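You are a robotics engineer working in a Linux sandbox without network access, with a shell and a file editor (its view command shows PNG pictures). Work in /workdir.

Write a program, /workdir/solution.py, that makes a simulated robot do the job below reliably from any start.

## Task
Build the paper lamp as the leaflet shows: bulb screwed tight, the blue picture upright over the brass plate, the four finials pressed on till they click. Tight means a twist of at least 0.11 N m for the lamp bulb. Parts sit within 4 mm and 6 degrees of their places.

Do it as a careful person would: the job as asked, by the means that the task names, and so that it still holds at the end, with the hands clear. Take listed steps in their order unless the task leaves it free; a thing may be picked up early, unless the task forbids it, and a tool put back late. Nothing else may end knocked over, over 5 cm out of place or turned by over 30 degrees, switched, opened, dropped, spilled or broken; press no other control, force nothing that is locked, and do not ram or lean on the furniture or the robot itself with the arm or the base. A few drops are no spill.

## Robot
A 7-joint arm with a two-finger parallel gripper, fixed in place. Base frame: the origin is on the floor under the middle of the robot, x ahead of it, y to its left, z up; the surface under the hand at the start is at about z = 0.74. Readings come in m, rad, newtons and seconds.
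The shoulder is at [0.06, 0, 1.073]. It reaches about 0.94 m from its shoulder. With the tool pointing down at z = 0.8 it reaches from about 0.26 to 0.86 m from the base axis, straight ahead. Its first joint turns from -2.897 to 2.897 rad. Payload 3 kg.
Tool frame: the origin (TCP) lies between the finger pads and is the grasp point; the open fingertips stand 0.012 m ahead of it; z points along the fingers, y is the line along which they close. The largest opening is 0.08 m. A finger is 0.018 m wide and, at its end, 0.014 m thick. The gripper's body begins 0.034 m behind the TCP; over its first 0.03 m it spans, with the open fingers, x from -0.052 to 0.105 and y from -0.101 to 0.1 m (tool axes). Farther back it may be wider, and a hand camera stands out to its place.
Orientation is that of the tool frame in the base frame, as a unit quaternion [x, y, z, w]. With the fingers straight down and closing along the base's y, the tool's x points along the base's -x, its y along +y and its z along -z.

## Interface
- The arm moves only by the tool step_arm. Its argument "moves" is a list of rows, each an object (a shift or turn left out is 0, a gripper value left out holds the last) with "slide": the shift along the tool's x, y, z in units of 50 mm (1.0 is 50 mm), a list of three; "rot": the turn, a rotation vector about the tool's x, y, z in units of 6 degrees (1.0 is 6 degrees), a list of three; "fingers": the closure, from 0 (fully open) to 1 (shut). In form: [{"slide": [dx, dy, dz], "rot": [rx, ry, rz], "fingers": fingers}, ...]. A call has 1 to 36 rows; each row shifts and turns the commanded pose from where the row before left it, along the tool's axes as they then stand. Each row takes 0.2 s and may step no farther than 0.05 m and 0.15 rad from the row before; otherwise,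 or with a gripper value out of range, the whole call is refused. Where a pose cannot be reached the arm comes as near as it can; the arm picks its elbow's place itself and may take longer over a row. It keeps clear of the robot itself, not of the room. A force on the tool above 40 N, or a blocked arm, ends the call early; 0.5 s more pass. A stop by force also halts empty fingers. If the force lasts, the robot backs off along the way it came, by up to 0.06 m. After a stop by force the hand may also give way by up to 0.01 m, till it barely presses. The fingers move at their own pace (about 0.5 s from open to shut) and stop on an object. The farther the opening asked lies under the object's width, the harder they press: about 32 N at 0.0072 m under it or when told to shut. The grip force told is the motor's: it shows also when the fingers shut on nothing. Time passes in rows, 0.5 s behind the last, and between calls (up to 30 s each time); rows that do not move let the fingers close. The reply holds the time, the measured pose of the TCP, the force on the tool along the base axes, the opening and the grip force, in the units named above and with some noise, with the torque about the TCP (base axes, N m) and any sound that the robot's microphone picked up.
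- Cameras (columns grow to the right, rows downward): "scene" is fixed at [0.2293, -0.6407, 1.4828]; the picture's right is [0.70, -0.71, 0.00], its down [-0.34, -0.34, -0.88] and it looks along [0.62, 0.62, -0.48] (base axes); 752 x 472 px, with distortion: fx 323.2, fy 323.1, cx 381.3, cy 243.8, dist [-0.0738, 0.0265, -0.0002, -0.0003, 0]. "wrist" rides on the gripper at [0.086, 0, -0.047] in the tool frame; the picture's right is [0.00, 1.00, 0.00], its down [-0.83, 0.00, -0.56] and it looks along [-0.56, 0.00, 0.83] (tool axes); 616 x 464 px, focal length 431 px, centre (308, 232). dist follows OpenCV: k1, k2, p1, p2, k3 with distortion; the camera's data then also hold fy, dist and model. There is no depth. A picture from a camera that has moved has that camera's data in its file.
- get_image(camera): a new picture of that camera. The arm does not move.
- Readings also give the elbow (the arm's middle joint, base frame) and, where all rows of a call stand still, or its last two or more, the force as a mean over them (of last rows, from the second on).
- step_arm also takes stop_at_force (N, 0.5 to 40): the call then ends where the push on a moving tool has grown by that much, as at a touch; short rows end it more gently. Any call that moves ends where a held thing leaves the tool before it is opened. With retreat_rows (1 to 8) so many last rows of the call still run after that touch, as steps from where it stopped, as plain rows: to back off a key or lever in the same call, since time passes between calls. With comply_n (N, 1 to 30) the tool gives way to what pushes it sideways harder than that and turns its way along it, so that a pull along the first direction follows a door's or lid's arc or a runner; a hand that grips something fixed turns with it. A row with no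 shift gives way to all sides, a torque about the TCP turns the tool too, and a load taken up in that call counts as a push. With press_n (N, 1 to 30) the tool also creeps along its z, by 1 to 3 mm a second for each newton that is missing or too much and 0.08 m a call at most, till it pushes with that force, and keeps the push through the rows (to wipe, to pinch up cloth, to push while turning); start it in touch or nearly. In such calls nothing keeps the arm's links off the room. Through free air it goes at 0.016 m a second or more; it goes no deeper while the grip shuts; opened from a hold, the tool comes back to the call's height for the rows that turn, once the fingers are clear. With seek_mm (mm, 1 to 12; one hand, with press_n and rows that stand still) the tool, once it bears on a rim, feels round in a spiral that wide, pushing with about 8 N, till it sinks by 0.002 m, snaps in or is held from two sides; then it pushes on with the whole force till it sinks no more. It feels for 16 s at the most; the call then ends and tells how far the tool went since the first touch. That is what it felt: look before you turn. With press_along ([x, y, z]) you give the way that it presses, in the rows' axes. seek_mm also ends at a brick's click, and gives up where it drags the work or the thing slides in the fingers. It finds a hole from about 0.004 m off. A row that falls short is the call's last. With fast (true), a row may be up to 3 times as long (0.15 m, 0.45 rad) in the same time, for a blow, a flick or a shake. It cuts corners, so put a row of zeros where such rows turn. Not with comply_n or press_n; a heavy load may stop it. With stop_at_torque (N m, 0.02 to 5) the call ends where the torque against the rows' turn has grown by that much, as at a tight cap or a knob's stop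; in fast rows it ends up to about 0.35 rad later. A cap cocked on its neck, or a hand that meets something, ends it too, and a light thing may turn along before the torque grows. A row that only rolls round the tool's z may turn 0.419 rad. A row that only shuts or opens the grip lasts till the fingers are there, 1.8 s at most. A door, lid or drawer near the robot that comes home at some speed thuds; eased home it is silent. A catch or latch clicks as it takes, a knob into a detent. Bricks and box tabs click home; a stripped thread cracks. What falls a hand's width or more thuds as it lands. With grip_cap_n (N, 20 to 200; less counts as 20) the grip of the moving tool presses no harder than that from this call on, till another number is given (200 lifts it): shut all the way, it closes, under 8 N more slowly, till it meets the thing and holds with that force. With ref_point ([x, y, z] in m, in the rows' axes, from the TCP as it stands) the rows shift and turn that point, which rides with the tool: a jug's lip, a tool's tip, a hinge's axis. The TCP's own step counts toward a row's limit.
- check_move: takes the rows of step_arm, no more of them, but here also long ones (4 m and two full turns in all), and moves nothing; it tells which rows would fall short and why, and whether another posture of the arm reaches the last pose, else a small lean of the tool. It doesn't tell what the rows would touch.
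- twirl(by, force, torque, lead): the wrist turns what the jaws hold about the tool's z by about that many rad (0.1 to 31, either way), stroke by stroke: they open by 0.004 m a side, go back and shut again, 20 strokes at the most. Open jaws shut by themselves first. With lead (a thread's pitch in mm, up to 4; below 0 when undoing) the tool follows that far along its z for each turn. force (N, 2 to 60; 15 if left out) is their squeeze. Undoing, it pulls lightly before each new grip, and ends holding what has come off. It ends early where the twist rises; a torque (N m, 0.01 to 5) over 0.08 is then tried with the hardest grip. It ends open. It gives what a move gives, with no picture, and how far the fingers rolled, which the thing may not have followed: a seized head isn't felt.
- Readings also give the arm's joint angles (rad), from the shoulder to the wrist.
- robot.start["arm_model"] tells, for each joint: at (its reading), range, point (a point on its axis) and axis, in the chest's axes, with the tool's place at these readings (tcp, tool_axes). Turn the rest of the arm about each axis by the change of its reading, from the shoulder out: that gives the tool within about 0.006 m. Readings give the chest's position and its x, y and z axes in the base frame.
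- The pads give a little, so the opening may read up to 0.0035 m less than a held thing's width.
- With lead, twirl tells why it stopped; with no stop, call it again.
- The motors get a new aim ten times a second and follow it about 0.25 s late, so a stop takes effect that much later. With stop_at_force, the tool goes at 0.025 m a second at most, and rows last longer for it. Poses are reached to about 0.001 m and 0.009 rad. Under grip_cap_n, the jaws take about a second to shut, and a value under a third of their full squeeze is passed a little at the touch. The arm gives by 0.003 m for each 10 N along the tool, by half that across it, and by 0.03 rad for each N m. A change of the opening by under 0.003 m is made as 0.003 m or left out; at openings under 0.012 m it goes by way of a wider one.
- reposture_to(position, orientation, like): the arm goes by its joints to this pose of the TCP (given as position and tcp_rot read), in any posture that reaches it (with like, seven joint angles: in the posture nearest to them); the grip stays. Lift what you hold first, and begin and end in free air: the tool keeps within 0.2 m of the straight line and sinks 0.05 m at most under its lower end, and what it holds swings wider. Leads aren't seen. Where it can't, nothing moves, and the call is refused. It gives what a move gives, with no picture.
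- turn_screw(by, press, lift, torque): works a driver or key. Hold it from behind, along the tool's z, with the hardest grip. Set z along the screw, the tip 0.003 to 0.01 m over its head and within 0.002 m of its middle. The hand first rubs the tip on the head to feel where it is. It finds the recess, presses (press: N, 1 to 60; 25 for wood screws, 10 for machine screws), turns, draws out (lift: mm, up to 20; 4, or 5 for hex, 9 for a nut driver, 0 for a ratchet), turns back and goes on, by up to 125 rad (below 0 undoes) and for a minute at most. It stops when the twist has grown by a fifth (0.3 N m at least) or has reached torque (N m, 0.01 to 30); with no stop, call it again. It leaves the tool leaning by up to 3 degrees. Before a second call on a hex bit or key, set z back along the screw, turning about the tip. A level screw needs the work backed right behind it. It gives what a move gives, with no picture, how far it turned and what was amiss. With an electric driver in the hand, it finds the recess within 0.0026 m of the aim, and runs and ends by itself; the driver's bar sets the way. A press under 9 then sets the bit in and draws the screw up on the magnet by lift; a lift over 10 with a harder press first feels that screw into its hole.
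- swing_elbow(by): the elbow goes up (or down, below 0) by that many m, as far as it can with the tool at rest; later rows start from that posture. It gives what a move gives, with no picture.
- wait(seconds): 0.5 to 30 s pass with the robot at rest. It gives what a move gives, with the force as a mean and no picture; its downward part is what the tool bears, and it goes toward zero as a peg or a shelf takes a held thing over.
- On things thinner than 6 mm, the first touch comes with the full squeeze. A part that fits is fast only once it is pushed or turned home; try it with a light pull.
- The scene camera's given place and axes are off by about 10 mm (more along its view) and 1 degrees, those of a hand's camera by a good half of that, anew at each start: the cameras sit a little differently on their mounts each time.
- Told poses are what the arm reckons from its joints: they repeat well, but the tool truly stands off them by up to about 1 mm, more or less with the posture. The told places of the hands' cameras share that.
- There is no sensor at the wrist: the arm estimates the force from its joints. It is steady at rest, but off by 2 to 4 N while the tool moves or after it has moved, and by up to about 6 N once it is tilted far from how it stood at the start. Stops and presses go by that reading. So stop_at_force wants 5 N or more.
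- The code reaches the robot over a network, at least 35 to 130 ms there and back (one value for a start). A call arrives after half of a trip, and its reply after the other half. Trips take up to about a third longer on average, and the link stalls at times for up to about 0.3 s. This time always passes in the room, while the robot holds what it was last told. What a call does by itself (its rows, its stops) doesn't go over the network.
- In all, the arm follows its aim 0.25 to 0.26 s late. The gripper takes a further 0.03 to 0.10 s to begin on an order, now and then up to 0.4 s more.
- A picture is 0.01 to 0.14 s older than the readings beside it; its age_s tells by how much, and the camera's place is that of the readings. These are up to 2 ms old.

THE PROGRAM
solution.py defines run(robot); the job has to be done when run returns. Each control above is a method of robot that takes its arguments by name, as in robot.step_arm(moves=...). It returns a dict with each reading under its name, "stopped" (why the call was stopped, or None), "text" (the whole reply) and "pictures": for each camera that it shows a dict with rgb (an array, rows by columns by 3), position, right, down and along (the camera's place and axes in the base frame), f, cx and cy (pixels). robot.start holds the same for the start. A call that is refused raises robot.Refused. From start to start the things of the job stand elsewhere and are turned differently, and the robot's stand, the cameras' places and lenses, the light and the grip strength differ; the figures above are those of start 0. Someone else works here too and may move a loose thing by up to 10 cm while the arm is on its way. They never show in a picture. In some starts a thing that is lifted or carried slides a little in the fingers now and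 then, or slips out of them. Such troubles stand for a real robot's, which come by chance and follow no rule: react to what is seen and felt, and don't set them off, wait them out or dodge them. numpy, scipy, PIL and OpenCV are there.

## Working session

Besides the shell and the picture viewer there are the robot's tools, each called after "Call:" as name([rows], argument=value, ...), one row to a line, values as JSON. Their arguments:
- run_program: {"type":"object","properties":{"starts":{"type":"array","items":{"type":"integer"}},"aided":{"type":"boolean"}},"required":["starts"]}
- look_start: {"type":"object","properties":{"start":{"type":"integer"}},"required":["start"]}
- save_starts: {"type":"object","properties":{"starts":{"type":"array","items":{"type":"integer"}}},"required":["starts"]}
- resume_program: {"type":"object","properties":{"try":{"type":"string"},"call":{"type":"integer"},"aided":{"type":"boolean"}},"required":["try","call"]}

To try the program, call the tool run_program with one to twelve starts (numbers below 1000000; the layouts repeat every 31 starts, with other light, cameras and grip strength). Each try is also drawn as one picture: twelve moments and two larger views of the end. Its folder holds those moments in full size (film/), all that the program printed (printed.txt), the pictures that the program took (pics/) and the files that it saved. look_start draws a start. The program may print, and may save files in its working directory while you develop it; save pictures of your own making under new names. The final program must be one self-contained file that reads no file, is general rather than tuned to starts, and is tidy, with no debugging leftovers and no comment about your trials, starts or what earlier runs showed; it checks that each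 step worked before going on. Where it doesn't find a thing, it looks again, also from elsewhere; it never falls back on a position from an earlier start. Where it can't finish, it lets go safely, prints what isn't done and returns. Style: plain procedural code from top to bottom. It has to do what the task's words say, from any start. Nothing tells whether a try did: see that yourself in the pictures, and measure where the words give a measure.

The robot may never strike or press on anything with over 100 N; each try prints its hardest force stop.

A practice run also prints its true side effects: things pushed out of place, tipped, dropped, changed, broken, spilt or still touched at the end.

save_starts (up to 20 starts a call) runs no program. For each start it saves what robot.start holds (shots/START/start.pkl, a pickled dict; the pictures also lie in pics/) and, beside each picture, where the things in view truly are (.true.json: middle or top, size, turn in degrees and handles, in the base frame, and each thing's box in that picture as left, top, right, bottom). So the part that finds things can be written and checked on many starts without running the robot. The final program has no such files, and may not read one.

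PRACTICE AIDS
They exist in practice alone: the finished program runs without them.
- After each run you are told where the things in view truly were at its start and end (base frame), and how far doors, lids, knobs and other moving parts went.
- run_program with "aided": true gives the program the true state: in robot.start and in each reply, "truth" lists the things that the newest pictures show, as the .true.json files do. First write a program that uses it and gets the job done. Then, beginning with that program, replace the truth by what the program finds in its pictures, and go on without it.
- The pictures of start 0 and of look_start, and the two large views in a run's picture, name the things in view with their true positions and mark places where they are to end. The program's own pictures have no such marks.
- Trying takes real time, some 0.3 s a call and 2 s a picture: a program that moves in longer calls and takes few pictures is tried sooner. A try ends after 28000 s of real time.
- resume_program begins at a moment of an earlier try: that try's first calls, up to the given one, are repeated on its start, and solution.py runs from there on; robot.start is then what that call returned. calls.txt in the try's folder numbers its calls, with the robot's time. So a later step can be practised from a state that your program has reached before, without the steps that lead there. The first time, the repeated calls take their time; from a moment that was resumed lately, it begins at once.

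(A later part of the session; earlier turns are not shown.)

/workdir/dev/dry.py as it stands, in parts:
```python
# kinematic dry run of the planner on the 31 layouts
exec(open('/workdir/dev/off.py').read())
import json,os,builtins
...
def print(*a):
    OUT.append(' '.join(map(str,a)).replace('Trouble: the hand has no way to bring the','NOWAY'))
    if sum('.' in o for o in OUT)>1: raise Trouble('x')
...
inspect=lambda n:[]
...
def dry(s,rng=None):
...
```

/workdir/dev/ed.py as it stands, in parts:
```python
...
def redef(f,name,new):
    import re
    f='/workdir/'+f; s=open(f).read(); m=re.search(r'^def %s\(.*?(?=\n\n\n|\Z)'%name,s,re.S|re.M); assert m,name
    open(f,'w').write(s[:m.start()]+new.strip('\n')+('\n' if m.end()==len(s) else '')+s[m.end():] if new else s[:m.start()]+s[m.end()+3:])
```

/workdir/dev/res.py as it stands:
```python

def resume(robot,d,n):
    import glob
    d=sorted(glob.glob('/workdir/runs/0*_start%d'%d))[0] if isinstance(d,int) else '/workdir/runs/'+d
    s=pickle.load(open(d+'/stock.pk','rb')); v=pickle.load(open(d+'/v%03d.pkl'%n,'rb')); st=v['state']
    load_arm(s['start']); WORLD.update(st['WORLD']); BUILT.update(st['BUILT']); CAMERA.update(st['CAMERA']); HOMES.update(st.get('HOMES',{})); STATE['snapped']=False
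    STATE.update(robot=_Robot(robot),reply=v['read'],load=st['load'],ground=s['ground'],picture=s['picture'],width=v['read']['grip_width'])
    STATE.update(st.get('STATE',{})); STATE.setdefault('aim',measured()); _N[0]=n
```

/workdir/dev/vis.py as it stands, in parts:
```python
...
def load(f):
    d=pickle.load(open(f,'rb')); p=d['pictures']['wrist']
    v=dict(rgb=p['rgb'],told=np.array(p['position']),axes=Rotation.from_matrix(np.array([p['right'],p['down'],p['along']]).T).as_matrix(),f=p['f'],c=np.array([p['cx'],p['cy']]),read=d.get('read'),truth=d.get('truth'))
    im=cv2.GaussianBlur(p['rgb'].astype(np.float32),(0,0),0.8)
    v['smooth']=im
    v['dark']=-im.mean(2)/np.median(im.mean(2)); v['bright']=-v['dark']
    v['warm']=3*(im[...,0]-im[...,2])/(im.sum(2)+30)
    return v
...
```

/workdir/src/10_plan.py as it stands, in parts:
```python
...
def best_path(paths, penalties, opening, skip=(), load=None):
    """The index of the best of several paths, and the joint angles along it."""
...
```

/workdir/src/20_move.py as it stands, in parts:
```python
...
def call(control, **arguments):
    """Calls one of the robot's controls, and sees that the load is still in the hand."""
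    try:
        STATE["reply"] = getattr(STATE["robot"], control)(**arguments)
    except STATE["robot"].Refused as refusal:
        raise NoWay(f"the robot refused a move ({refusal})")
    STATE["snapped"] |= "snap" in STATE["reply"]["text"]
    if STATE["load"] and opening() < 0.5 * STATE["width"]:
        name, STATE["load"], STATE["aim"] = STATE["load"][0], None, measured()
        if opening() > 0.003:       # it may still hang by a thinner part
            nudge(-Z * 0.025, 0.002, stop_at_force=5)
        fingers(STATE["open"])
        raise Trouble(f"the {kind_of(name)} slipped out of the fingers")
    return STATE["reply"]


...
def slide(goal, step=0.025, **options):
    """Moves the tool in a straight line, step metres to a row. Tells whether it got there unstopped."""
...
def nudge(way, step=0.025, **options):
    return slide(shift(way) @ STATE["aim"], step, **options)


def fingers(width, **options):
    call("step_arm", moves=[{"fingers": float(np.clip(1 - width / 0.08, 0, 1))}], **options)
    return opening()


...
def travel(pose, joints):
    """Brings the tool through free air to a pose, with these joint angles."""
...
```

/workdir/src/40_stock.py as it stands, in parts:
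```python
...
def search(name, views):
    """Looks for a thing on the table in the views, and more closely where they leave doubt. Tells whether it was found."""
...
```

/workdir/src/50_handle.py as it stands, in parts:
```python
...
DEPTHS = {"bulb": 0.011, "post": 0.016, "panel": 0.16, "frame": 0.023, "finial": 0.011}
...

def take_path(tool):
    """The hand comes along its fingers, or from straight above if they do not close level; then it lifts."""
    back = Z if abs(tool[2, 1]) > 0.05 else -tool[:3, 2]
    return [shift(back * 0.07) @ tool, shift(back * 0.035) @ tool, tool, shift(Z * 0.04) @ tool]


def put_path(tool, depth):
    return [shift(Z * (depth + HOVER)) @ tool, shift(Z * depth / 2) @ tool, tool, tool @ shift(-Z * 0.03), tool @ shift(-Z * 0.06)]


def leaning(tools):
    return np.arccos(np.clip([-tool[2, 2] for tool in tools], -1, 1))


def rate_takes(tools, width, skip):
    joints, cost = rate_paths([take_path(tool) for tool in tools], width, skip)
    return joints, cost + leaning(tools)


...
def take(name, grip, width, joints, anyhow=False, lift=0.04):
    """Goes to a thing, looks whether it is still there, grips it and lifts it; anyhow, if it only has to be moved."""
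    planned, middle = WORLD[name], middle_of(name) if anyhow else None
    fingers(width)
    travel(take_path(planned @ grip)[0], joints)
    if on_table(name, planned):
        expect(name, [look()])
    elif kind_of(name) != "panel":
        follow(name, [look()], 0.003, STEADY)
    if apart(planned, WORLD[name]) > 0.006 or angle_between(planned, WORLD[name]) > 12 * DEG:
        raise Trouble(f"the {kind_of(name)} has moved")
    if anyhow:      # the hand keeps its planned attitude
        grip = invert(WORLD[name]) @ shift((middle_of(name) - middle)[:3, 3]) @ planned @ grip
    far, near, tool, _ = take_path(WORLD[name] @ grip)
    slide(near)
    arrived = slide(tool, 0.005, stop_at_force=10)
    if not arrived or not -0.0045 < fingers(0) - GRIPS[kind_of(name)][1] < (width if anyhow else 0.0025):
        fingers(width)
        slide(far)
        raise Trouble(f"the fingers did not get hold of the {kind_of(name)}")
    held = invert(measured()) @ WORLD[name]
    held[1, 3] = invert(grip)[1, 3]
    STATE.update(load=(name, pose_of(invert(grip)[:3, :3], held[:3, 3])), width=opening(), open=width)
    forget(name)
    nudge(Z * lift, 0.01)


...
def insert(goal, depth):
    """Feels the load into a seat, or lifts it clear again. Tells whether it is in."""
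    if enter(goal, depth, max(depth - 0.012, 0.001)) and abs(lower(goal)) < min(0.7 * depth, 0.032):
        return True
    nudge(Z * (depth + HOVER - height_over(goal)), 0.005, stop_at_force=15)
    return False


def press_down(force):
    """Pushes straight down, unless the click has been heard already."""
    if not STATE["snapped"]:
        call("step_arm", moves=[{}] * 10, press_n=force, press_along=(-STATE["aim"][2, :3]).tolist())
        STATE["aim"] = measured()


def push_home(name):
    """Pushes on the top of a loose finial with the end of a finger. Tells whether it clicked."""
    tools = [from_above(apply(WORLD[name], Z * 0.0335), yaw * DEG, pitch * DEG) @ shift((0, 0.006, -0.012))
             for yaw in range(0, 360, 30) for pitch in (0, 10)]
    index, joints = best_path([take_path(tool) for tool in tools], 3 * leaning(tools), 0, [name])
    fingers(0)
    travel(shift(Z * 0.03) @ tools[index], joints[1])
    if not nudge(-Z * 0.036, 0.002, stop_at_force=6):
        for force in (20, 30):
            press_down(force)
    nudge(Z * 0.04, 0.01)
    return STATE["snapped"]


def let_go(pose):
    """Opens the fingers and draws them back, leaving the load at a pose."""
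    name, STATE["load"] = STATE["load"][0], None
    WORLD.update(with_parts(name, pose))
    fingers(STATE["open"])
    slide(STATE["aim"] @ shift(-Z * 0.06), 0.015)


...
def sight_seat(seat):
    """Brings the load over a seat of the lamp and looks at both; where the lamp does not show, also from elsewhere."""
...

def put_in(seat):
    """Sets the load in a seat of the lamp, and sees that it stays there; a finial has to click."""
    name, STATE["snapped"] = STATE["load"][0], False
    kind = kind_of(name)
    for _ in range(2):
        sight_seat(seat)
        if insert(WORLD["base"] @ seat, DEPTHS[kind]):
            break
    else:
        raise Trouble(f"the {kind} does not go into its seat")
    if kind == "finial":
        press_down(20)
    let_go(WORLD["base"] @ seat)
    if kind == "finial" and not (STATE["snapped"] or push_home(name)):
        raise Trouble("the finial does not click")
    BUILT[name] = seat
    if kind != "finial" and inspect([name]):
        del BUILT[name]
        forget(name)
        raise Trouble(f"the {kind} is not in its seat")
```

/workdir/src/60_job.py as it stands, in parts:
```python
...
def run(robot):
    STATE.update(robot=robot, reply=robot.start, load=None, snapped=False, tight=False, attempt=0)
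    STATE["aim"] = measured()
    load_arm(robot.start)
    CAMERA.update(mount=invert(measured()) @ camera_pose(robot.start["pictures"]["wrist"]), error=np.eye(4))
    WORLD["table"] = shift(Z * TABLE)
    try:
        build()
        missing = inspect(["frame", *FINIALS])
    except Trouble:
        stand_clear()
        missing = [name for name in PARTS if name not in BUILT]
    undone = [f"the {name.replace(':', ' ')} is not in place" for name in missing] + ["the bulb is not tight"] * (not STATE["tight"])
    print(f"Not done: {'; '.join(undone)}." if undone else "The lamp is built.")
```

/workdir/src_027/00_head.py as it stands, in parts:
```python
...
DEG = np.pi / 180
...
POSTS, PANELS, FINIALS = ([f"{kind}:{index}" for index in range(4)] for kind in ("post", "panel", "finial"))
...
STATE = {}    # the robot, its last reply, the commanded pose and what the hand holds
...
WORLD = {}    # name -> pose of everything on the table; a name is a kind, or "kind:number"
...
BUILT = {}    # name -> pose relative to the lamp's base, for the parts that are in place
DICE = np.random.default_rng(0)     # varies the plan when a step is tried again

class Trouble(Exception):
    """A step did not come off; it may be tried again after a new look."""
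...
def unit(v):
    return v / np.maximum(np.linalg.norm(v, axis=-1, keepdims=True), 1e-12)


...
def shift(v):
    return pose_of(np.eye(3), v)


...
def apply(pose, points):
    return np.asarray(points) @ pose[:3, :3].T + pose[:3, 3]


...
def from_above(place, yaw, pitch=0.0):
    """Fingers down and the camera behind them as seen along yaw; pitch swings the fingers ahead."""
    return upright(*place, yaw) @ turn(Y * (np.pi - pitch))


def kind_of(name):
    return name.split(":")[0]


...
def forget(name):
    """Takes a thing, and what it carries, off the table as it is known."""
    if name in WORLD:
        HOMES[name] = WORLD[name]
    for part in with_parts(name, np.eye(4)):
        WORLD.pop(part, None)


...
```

```bash
cd /workdir && cat > dev/rt.py <<'EOF'
import sys,glob,re,pickle,numpy as np
from scipy.spatial.transform import Rotation as R
np.set_printoptions(precision=1,suppress=True)
for b in sys.argv[1:]:
  for f in sorted(glob.glob(f'/workdir/runs/{b}_start*/log.txt')):
    ls=[l for l in open(f) if re.search(r'#\d+ ',l)]
    pic=None
    for i,l in enumerate(ls):
        if 'picture' in l: pic=int(re.search(r'#(\d+)',l).group(1))
        if 'snap' in l and i+2<len(ls) and 'pop' not in ls[i-1]:
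            P=[np.array(re.search(r'\[([-\d. ]+)\] F',x).group(1).split(),float) for x in ls[i-1:i+3]]
            r=pickle.load(open(f.replace('log.txt','v%03d.pkl'%pic),'rb'))['read']; M=R.from_quat(r['tcp_rot']).as_matrix()
            print(f.split('/')[-2],pic,'press' if 'press_n' in l else 'step ','toolz %.2f toolx %.2f'%(M[2,2],M[2,0]),'z',[p[2] for p in P],'retreat',P[3]-P[2],re.search(r'F \[.*?\]',ls[i+2]).group(0))
EOF
python3 dev/rt.py 031 | sed 's/np.float64//g'
```

```text
031_start411 351 press toolz -0.71 toolx -0.71 z [(964.1), (962.6), (962.8), (997.0)] retreat [ 28.7 -29.8  34.2] F [-0.  0. -1.]
031_start411 447 step  toolz -0.00 toolx 1.00 z [(961.1), (959.9), (960.8), (960.3)] retreat [-56.6  21.6  -0.5] F [-1.  2. -2.]
031_start411 474 step  toolz 0.00 toolx 1.00 z [(960.6), (959.7), (959.8), (959.5)] retreat [-24.2  54.9  -0.3] F [-0. -1. -2.]
031_start411 505 press toolz 0.00 toolx 1.00 z [(960.6), (954.7), (954.7), (946.9)] retreat [ 23.6 -55.6  -7.8] F [-3.  3. -2.]
031_start420 441 press toolz -1.00 toolx -0.00 z [(963.8), (959.7), (958.6), (1006.6)] retreat [-1.6 -0.6 48. ] F [1. 0. 1.]
031_start420 466 press toolz -0.50 toolx -0.87 z [(964.7), (963.4), (963.4), (982.5)] retreat [  9.5 -51.3  19.1] F [ 2. -2.  0.]
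031_start420 525 press toolz -0.00 toolx -1.00 z [(959.9), (954.9), (954.9), (947.1)] retreat [-12.3 -58.5  -7.8] F [ 5. -4. -1.]
031_start420 599 press toolz -0.00 toolx 1.00 z [(960.4), (954.9), (954.9), (947.1)] retreat [-35.   48.7  -7.8] F [-0.  1. -1.]
031_start421 410 press toolz -0.26 toolx 0.97 z [(962.6), (961.3), (961.3), (968.3)] retreat [-16.5  56.1   7. ] F [ 2. -1. -2.]
031_start421 434 press toolz -0.00 toolx 1.00 z [(958.9), (955.8), (955.9), (949.5)] retreat [ -7.6 -59.5  -6.4] F [-1. -2. -2.]
031_start421 457 press toolz 0.00 toolx -1.00 z [(961.3), (958.6), (958.6), (951.1)] retreat [ 37.5 -48.3  -7.5] F [-2. -1. -2.]
031_start421 483 press toolz 0.00 toolx 1.00 z [(960.7), (957.6), (957.5), (950.9)] retreat [-38.   47.2  -6.6] F [ 4. -1. -1.]
031_start422 375 press toolz -1.00 toolx 0.00 z [(963.3), (962.2), (962.3), (1009.2)] retreat [-0.2 -1.1 46.9] F [-0.  1. -1.]
031_start422 400 press toolz 0.00 toolx -1.00 z [(956.2), (955.0), (955.0), (945.3)] retreat [ -9.5 -59.7  -9.7] F [1. 1. 0.]
031_start422 427 press toolz -0.00 toolx -1.00 z [(956.9), (955.3), (955.4), (947.1)] retreat [-32.2 -52.5  -8.3] F [ 4. -1.  0.]
031_start422 450 press toolz -0.00 toolx 1.00 z [(959.1), (957.9), (957.9), (949.8)] retreat [-35.8  48.6  -8.1] F [ 4. -6.  1.]
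031_start423 376 press toolz -1.00 toolx -0.00 z [(963.1), (961.9), (961.9), (1007.3)] retreat [-1.3 -1.2 45.4] F [ 0. -0. -1.]
031_start423 401 press toolz -0.00 toolx 1.00 z [(959.8), (958.4), (958.4), (946.5)] retreat [  4.5 -60.5 -11.9] F [-4. -2. -2.]
031_start423 428 press toolz 0.00 toolx 1.00 z [(961.3), (958.6), (958.5), (948.9)] retreat [-18.4 -58.4  -9.6] F [-3. -3. -1.]
031_start423 458 press toolz -0.00 toolx 1.00 z [(960.9), (958.6), (958.6), (949.1)] retreat [-29.   52.8  -9.5] F [-0. -3. -5.]
031_start424 434 press toolz -1.00 toolx 0.00 z [(963.4), (962.3), (962.2), (1008.6)] retreat [-0.8 -1.2 46.4] F [ 1. -0.  1.]
031_start424 458 press toolz -0.00 toolx 1.00 z [(959.7), (958.4), (958.3), (949.0)] retreat [-15.4 -58.9  -9.3] F [-4. -1. -1.]
031_start424 486 press toolz 0.00 toolx 1.00 z [(960.6), (959.2), (959.2), (951.9)] retreat [-37.  -48.4  -7.3] F [-4.  1. -1.]
031_start424 520 press toolz 0.00 toolx 1.00 z [(960.2), (958.8), (958.8), (951.6)] retreat [-10.1  59.4  -7.2] F [2. 4. 3.]
031_start427 342 step  toolz -0.70 toolx -0.71 z [(964.4), (963.0), (962.9), (1005.9)] retreat [ 11.4 -41.3  43. ] F [-1.  2. -2.]
031_start427 441 step  toolz -0.00 toolx 1.00 z [(961.0), (959.7), (960.0), (960.2)] retreat [-53.7  28.5   0.2] F [ 6. -0. -4.]
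031_start427 464 press toolz -0.26 toolx 0.97 z [(962.6), (957.7), (957.7), (961.7)] retreat [-18.   54.6   4. ] F [ 4. -0. -3.]
031_start427 487 press toolz 0.00 toolx -1.00 z [(962.1), (958.8), (958.8), (951.9)] retreat [ -7.  -60.2  -6.9] F [ 3.  2. -1.]
031_start428 464 press toolz 0.00 toolx -1.00 z [(958.4), (957.2), (957.2), (949.7)] retreat [ 24.4 -55.2  -7.5] F [-2. -1.  1.]
031_start428 488 press toolz -0.00 toolx 1.00 z [(960.7), (955.5), (955.8), (948.1)] retreat [-25.5  54.1  -7.7] F [ 0. -3.  1.]
031_start428 548 press toolz -1.00 toolx 0.00 z [(963.3), (959.3), (959.3), (1010.6)] retreat [-1.5 -1.  51.3] F [ 0. -2.  0.]
031_start428 590 press toolz -0.00 toolx -1.00 z [(958.6), (955.7), (955.7), (951.1)] retreat [  1.6 -60.7  -4.6] F [ 0. -0.  2.]
031_start429 381 press toolz -1.00 toolx 0.00 z [(964.0), (962.4), (962.2), (1007.4)] retreat [-2.6  0.  45.2] F [-0. -1. -1.]
031_start429 405 step  toolz -0.26 toolx 0.97 z [(963.0), (961.9), (962.1), (977.7)] retreat [-38.   43.7  15.6] F [ 0. -1. -1.]
031_start429 433 press toolz -0.00 toolx 1.00 z [(960.0), (958.3), (958.2), (949.3)] retreat [-28.4 -53.7  -8.9] F [ 3. -2. -1.]
031_start429 459 press toolz 0.00 toolx 1.00 z [(959.5), (958.0), (957.9), (949.4)] retreat [-19.7  56.9  -8.5] F [ 3. -2. -3.]
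031_start430 480 press toolz -1.00 toolx 0.00 z [(963.9), (962.4), (962.4), (1009.2)] retreat [-1.9 -0.9 46.8] F [ 0. -1. -1.]
031_start430 507 step  toolz -0.26 toolx -0.97 z [(962.1), (961.3), (961.4), (976.9)] retreat [-36.9 -45.2  15.5] F [-1. -0. -2.]
031_start430 557 press toolz -0.00 toolx 1.00 z [(959.7), (957.7), (957.6), (948.5)] retreat [-30.6  53.1  -9.1] F [-5. -3. -2.]
031_start430 585 step  toolz -0.71 toolx -0.71 z [(965.8), (964.5), (964.6), (1006.8)] retreat [-11.4 -40.2  42.2] F [-1.  0. -1.]
031_start431 351 press toolz -0.50 toolx -0.87 z [(963.3), (961.9), (961.9), (983.5)] retreat [ 33.5 -39.2  21.6] F [ 0. -1.  0.]
031_start431 376 press toolz 0.00 toolx 1.00 z [(960.9), (959.6), (959.6), (953.8)] retreat [-26.6 -54.8  -5.8] F [ 1. -1.  0.]
031_start431 406 press toolz 0.26 toolx 0.97 z [(961.9), (956.2), (956.2), (948.1)] retreat [ -4.6 -56.1  -8.1] F [-5. -3. 37.]
031_start455 443 press toolz -1.00 toolx 0.00 z [(963.0), (961.8), (961.5), (1008.9)] retreat [-3.3  0.  47.4] F [-0.  0. -2.]
031_start455 495 press toolz -0.26 toolx -0.97 z [(962.3), (960.9), (960.9), (966.7)] retreat [ -7.6 -58.3   5.8] F [0. 2. 1.]
031_start455 526 press toolz -0.00 toolx 1.00 z [(959.3), (958.0), (957.9), (951.4)] retreat [-29.4 -52.3  -6.5] F [1. 1. 0.]
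031_start455 560 press toolz -0.00 toolx 1.00 z [(958.1), (956.8), (956.8), (949.7)] retreat [-18.3  57.9  -7.1] F [-2. -3.  3.]
```

```bash
cd /workdir && cp -r src src_031 && python3 - <<'EOF'
import sys; sys.path.insert(0,'/workdir/dev'); from ed import *
H='src/50_handle.py'
sub('src/20_move.py','''    STATE["snapped"] |= "snap" in STATE["reply"]["text"]
''','''    STATE["clicks"] += STATE["reply"]["text"].count("snap") - STATE["reply"]["text"].count("pop")
''')
sub('src/00_head.py','''DICE = np''','''MISSES = []   # the tool poses at which a grip has failed
DICE = np''')
sub('src/60_job.py','snapped=False','clicks=0')
redef(H,'take_path','''
def take_path(tool):
    """The hand comes along its fingers, or from straight above if they do not close level; then it lifts."""
    back = Z if abs(tool[2, 1]) > 0.05 else -tool[:3, 2]
    return [shift(back * way) @ tool for way in (0.07, 0.035, 0.015, 0)] + [shift(Z * 0.04) @ tool]


def drawn_back(tool, way):
    """The open hand draws back along its fingers, but always upward, so that they stay off the lamp."""
    return shift(way * unit(np.r_[-tool[:2, 2], max(-tool[2, 2], 0.25)])) @ tool
''')
sub(H,'tool, tool @ shift(-Z * 0.03), tool @ shift(-Z * 0.06)]','tool, drawn_back(tool, 0.03), drawn_back(tool, 0.06)]')
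sub(H,'''    return joints, cost + leaning(tools)
''','''    return joints, cost + leaning(tools) + sum(np.abs(tools - miss).max((1, 2)) < 0.1 for miss in MISSES)
''')
sub(H,'far, near, tool, _ = take_path','far, near, _, tool, _ = take_path')
sub(H,'''        fingers(width)
        slide(far)
''','''        MISSES.append(tool)
        fingers(width)
        slide(far)
''')
sub(H,'slide(STATE["aim"] @ shift(-Z * 0.06), 0.015)','slide(drawn_back(STATE["aim"], 0.06), 0.015)')
redef(H,'press_down','''
def all_clicked():
    """Whether as many finials have been heard to snap on, and not to pop off again, as sit on the lamp."""
    return STATE["clicks"] >= sum(name in BUILT for name in FINIALS)


def press_down(forces):
    """Pushes straight down, ever harder, till the click is heard."""
    for force in forces:
        if not all_clicked():
            nudge(-Z * (0.004 + 0.0007 * force), 0.001, stop_at_force=force)
''')
redef(H,'push_home','''
def push_home(name):
    """Pushes on the top of a finial with the end of a finger."""
    tools = [from_above(apply(WORLD[name], Z * 0.0335), yaw * DEG, pitch * DEG) @ shift((0, 0.006, -0.012))
             for yaw in range(0, 360, 30) for pitch in (0, 10)]
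    index, joints = best_path([take_path(tool) for tool in tools], 3 * leaning(tools), 0, [name])
    fingers(0)
    travel(shift(Z * 0.03) @ tools[index], joints[1])
    if not nudge(-Z * 0.036, 0.002, stop_at_force=6):
        press_down((20, 30))
    nudge(Z * 0.04, 0.01)
''')
redef(H,'put_in','''
def put_in(seat):
    """Sets the load in a seat of the lamp, and sees that it stays there; a finial has to click."""
    name = STATE["load"][0]
    kind = kind_of(name)
    for _ in range(2):
        sight_seat(seat)
        if insert(WORLD["base"] @ seat, DEPTHS[kind]):
            break
    else:
        raise Trouble(f"the {kind} does not go into its seat")
    BUILT[name] = seat
    try:
        press_down((14, 20))
        let_go(WORLD["base"] @ seat)
        for finial in [part for part in reversed(BUILT) if part in FINIALS]:
            if not all_clicked():
                push_home(finial)
        if not all_clicked():
            raise Trouble("the finial does not click")
        if kind != "finial" and inspect([name]):
            raise Trouble(f"the {kind} is not in its seat")
    except Trouble:
        del BUILT[name]
        forget(name)
        raise
''')
EOF
grep -n "joints\[index, -1\]\|joints\[1\]\|joints\[0\]" src/*.py | cut -c1-150; cat dev/dryall.sh; cat dev/dry.py | head -80
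```

```text
src/40_stock.py:14:        travel(tools[index], joints[0])
src/50_handle.py:123:        cost[index] = take_cost[index] + put_cost + 0.1 * np.abs(there[:, 0] - joints[index, -1]).max(1) + penalties
src/50_handle.py:256:    travel(shift(Z * 0.03) @ tools[index], joints[1])
src/60_job.py:205:    travel(take_path(above(yaws[index]))[0], joints[0])
export OMP_NUM_THREADS=1 OPENBLAS_NUM_THREADS=1; cd /workdir
(python3 dev/dry.py $(seq 0 2 30) > /tmp/d0.txt 2>&1 &  python3 dev/dry.py $(seq 1 2 30) > /tmp/d1.txt 2>&1; wait); cat /tmp/d0.txt /tmp/d1.txt | sort -n
# kinematic dry run of the planner on the 31 layouts
exec(open('/workdir/dev/off.py').read())
import json,os,builtins
np.set_printoptions(precision=3)
class Rb:
    class Refused(Exception): pass
    def __init__(s,st): s.q=np.array(st['joint angles']); s.w=0.08; s.obj=0; s.P=forward(s.q[None])[0][0]; s.bad=0
    def r(s,text=''): return {'position':s.P[:3,3],'tcp_rot':Rotation.from_matrix(s.P[:3,:3]).as_quat(),'grip_width':s.w,'joint angles':s.q,'stopped':None,'text':text,'clock':0}
    def wait(s,**k): return s.r()
    def twirl(s,**k): return s.r('rose to the torque')
    def reposture_to(s,position,orientation,like): s.q=np.array(like); s.P=pose_of(Rotation.from_quat(orientation).as_matrix(),position); return s.r()
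    def step_arm(s,moves,**k):
        for m in moves:
            s.P=s.P@shift(np.array(m.get('slide',(0,0,0)))*0.05)@turn(np.array(m.get('rot',(0,0,0)))*6*DEG)
            if 'fingers' in m: s.w=max(0.08*(1-m['fingers']),s.obj if m['fingers']==1 else 0)
        q,e=inverse(s.P[None],s.q[None],15); s.q=q[0]
        if e[0]>0.002: OUT.append('IK!')
        return s.r('snap')
OUT=[]
def print(*a):
    OUT.append(' '.join(map(str,a)).replace('Trouble: the hand has no way to bring the','NOWAY'))
    if sum('.' in o for o in OUT)>1: raise Trouble('x')
look=lambda:{}; follow=lambda *a:True; check_load=lambda v:True; check_hold=lambda:None; look_again=lambda:None
def lower(goal): slide(tool_for(goal)); return 0
def enter(goal,depth,floor): slide(tool_for(goal)); return True
inspect=lambda n:[]
_take=take
def take(n,g,w,j,**k):
    STATE['robot'].obj=GRIPS[kind_of(n)][1]-0.001; OUT.append('%s%s/%.0f'%(n[0]+n[1]+n[-1],'w%.0f'%(w*1000) if abs(w-open_width(n))>0.001 else '',np.arccos(min(1,-(WORLD[n]@g)[2,2]))/DEG)); _take(n,g,w,j,**k)
_pd=put_down
def put_down(g): OUT.append('->%.0f'%(apart(g,HOMES[STATE["load"][0]])*1000)); _pd(g)
_pk=park
def park(g): OUT.append('park'); _pk(g)
LEAF=json.load(open('/workdir/dev/leaf.json')) if os.path.exists('/workdir/dev/leaf.json') else {}
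def layout(s):
    T={}
    for c in('scene','wrist'):
        for t in json.load(open(f'/workdir/shots/{s}/pics/000_{c}.true.json'))['things']: T[tuple(t['centre'])]=t
    T=list(T.values()); W={}; k=0
    for t in T:
        c=t['centre']; n=t['name']; a=t['yaw']*DEG
        if n=='paper lamp base': W['base']=upright(c[0],c[1],0.773,a)
        if n=='lamp top frame': W['frame']=upright(c[0],c[1],0.74,a)
        if n=='lamp post' and abs(a)<0.1: x,y=c[0],c[1]-0.365
        if n=='brass finial': W['finial:%d'%k]=upright(*c,a)@turn(Y*QUARTER)@shift(-Z*0.016); k+=1
        if n=='lamp bulb': W['bulb']=upright(c[0],c[1],0.7555,LEAF.get('b%d'%s,(s*97)%360)*DEG)@turn(Y*75*DEG)@shift(-Z*0.033)
    W.update(with_parts('post rack',upright(x,y+0.29,0.764,0))); W.update(with_parts('panel rack',upright(x-0.06,y-0.27,0.768,-QUARTER))); W['block']=upright(x-0.22,y-0.15,0.764,0)
    far=max(p[0,3]+(0.1 if n=='base' else 0.03) for n,p in W.items() if abs(p[1,3]-y)<0.25)
    l=LEAF.get(str(s),(max(x+0.12,far+0.01),y,-90)); W['leaflet']=upright(l[0],l[1],0.74,l[2]*DEG)@turn(-X*27*DEG)
    return W
def dry(s,rng=None):
    st=pickle.load(open(f'/workdir/shots/{s}/start.pkl','rb')); load_arm(st); WORLD.clear(); BUILT.clear(); STATE.clear(); OUT.clear()
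    rb=Rb(st); STATE.update(robot=rb,reply=rb.r(),load=None,aim=rb.P,snapped=False,attempt=0,picture='panel:0'); CAMERA.update(mount=MOUNT,error=np.eye(4))
    WORLD["table"]=shift(Z*TABLE)
    f=f'/workdir/dev/stock/{s}.pk'
    if os.path.exists(f): d=pickle.load(open(f,'rb')); WORLD.update(d['WORLD']); STATE['picture']=d['picture']
    else: WORLD.update(layout(s))
    if rng is not None: rng(s)
    STATE["ground"] = ground_covered()
    global take_stock; take_stock=lambda *a:None; t=time.time()
    try: build(); ok='ok'
    except Trouble: ok='FAILED'
    builtins.print(s,ok,'%.0fs'%(time.time()-t),' '.join(o for o in OUT if not(o[:2] in('po','pa','fr') and '/' in o and int(o.split('/')[1])<16))[:420],flush=True)
if __name__=='__main__':
    for s in map(int,sys.argv[1:]): dry(s)
```

```bash
cd /workdir && python3 - <<'EOF'
import sys; sys.path.insert(0,'/workdir/dev'); from ed import *
H='src/50_handle.py'
sub('src/20_move.py','''    STATE["clicks"] += STATE["reply"]["text"].count("snap") - STATE["reply"]["text"].count("pop")
''','''    text = STATE["reply"]["text"]
    STATE["clicks"] = max(STATE["clicks"] + text.count("snap") - text.count("pop"), 0)
''')
sub(H,'''def let_go(pose):''','''def secure_finials():
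    """Pushes on the finials of the lamp, the newest first, till all have clicked. Tells whether they have."""
    for name in reversed(BUILT):
        if name in FINIALS and not all_clicked():
            with suppress(Trouble):
                push_home(name)
    return all_clicked()


def let_go(pose):''')
redef(H,'put_in','''
def put_in(seat):
    """Sets the load in a seat of the lamp, and sees that it stays there; a finial has to click."""
    name = STATE["load"][0]
    kind = kind_of(name)
    for _ in range(2):
        sight_seat(seat)
        if insert(WORLD["base"] @ seat, DEPTHS[kind]):
            break
    else:
        raise Trouble(f"the {kind} does not go into its seat")
    BUILT[name] = seat
    if kind == "finial":
        press_down((14, 20))
    let_go(WORLD["base"] @ seat)
    seated = secure_finials() if kind == "finial" else not inspect([name])
    if not seated:
        del BUILT[name]
        forget(name)
        raise Trouble(f"the {kind} is not fast in its seat")
''')
sub('dev/dry.py','snapped=False','clicks=0')
sub('dev/dry.py','WORLD.clear(); BUILT.clear();','WORLD.clear(); BUILT.clear(); MISSES.clear();')
EOF
grep -n "snapped" dev/*.py | cut -c1-120; cat src/*.py dev/log.py > solution.py; timeout 570 bash dev/dryall.sh | cut -c1-250
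```

```text
dev/off.py:11:    FAKE.d=pickle.load(open(f,'rb')); CAMERA.setdefault('mount',MOUNT); STATE.update(robot=FAKE,reply=FAKE
dev/res.py:6:    load_arm(s['start']); WORLD.update(st['WORLD']); BUILT.update(st['BUILT']); CAMERA.update(st['CAMERA'])
```

```bash
cd /workdir && sed -i 's/snapped=False/clicks=0/' dev/off.py dev/res.py; pgrep -fa dry.py; cat /tmp/d0.txt /tmp/d1.txt | sort -n | cut -c1-230
```

```text
0 ok 38s fi0/0 ->133 fi1/0 ->352 bub/0 fi0/0 fi2/15 fi3/15 fi1/0
1 ok 37s bae/0 ->6 bub/0 po1/30 po0/30 fi3/0 park fi3/0 fi0/15 fi1/15 fi2/0 ->67 fi2/0
2 ok 41s fi0/0 ->140 fi1w50/0 ->448 bub/0 fi1/15 fi0/0 fi3/0 fi2w50/0 ->501 fi2/0
3 ok 42s fi1/0 ->157 bae/0 ->59 bub/0 po1/30 po0/30 fi1/0 park fi1/0 fi2/0 fi3/0 fi0/0
4 ok 41s fi0w26/15 ->294 bub/0 po1/30 po0/30 fi3/0 park fi3/0 fi0/0 fi2/0 fi1w50/0 ->200 fi1/0
5 ok 51s fi0w50/0 ->183 fi1/0 ->432 bub/0 ->71 bub/0 fi1/0 park fi1/15 fi3/0 fi0/0 fi2/0
6 ok 45s fi0/0 ->212 bub/15 ->567 bub/0 fi0/0 park fi0/0 fi1/0 fi3/0 fi2/0
7 ok 42s fi0w50/0 ->231 fi1/0 ->234 bae/0 ->31 bub/10 fi3/0 fi0/15 fi1/0 fi2w50/0 ->103 fi2/0
8 ok 46s fi2/0 ->411 bae/0 ->35 bubw52/0 ->298 bub/0 fi3/45 fi1/0 fi2/0 fi0/15 ->435 fi0/0
9 ok 46s fi1/0 ->385 bub/15 ->74 bub/0 fi1/15 fi2/0 fi0/30 ->307 fi0/0 fi3/15 ->102 fi3/0
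10 ok 34s bub/0 fi1/0 fi0/0 fi2/15 fi3w50/0 ->497 fi3/0
11 ok 32s bae/0 ->30 bub/0 fi3/15 fi0/0 fi1/0 fi2/0
12 ok 42s fi0w50/0 ->349 fi1/0 ->208 fi2/0 ->245 bub/15 ->276 bub/0 fi0/15 fi3/0 fi2/0 fi1/0
13 ok 41s fi0w44/15 ->325 bub/20 fi0/0 park fi0/0 fi3/0 fi1/0 fi2w50/0 ->146 fi2/0
14 ok 44s fi0/0 ->381 fi1w50/15 ->188 fi2/0 ->323 bub/0 po3/30 fi0/0 park fi0/0 fi2/0 fi1/0 fi3/30 ->195 fi3/0
15 ok 30s bub/40 fi0/15 fi2/0 fi1/15 fi3w50/0 ->408 fi3/0
16 ok 41s fi0/0 ->228 fi2/0 ->375 fi3/0 ->234 bub/0 fi2/0 fi3/0 fi0/0 fi1w50/30 ->173 fi1/0
17 ok 74s fi0/0 ->176 fi2/15 ->371 bae/0 ->67 bubw48/13 bub/0 ->292 bub/0 po1/30 po0/30 fi3/0 park fi3/0 fi2/30 fi0/0 fi1w44/15 ->491 fi1/0
18 ok 40s fi0/0 ->346 fi1w50/15 ->530 bae/0 ->37 bub/0 fi2/15 fi1/45 fi3/0 fi0/0
19 ok 43s fi0/0 ->206 bae/0 ->38 bub/0 fi0/0 park fi0/0 fi2/0 fi1/0 fi3/0
20 ok 41s fi1/0 ->142 bae/0 ->28 bub/0 fi1/0 park fi1/0 fi3/0 fi2/0 fi0/0
21 ok 67s fi1/15 ->255 bae/0 ->100 bubw48/39 bub/0 ->391 bub/0 po2/30 po3/30 fi3/0 park fi3/0 fi1/0 fi2/0 fi0/0
22 ok 34s fi0/0 ->94 bae/0 ->39 bub/0 po1/30 po0/30 fi3/30 fi1/0 fi0/0 fi2/15
23 ok 39s bub/0 ->182 bae/0 ->10 bub/0 po2/30 po3/30 fi1/15 fi2/15 fi0/0 fi3w50/0 ->147 fi3/0
24 ok 35s fi0/0 ->388 bub/0 fi3/45 fi1/0 fi2/15 fi0/0
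26 ok 40s fi1w50/0 ->319 bae/0 ->35 bub/0 fi1/0 park fi1/0 fi0/15 fi2/0 fi3/15
```

```bash
cd /workdir && export OMP_NUM_THREADS=1 OPENBLAS_NUM_THREADS=1; (python3 dev/dry.py 25 27 29 & python3 dev/dry.py 28 30; wait) | cut -c1-200
```

```text
28 ok 30s bub/20 fi1/15 fi3/0 fi0/0 fi2/15
25 ok 39s fi0/0 ->405 bub/10 fi0/0 fi1/0 fi2/30 park fi2/0 fi3w50/0 ->530 fi3/0
30 ok 31s fi0/0 ->486 bub/0 po2/30 fi0/15 fi1/0 fi3/0 fi2/45
27 ok 45s fi0/0 ->221 fi1/0 ->189 bae/0 ->115 bub/0 ->315 bub/0 po1/30 po0/30 fi0/0 park fi0/0 fi1/0 fi2/0 fi3/30 ->278 fi3/0
29 ok 30s fi2/0 ->260 bae/0 ->113 fi1w44/15 ->135 bub/30 fi3/15 fi2/0 fi1/0 fi0w50/0 ->211 fi0/0
```

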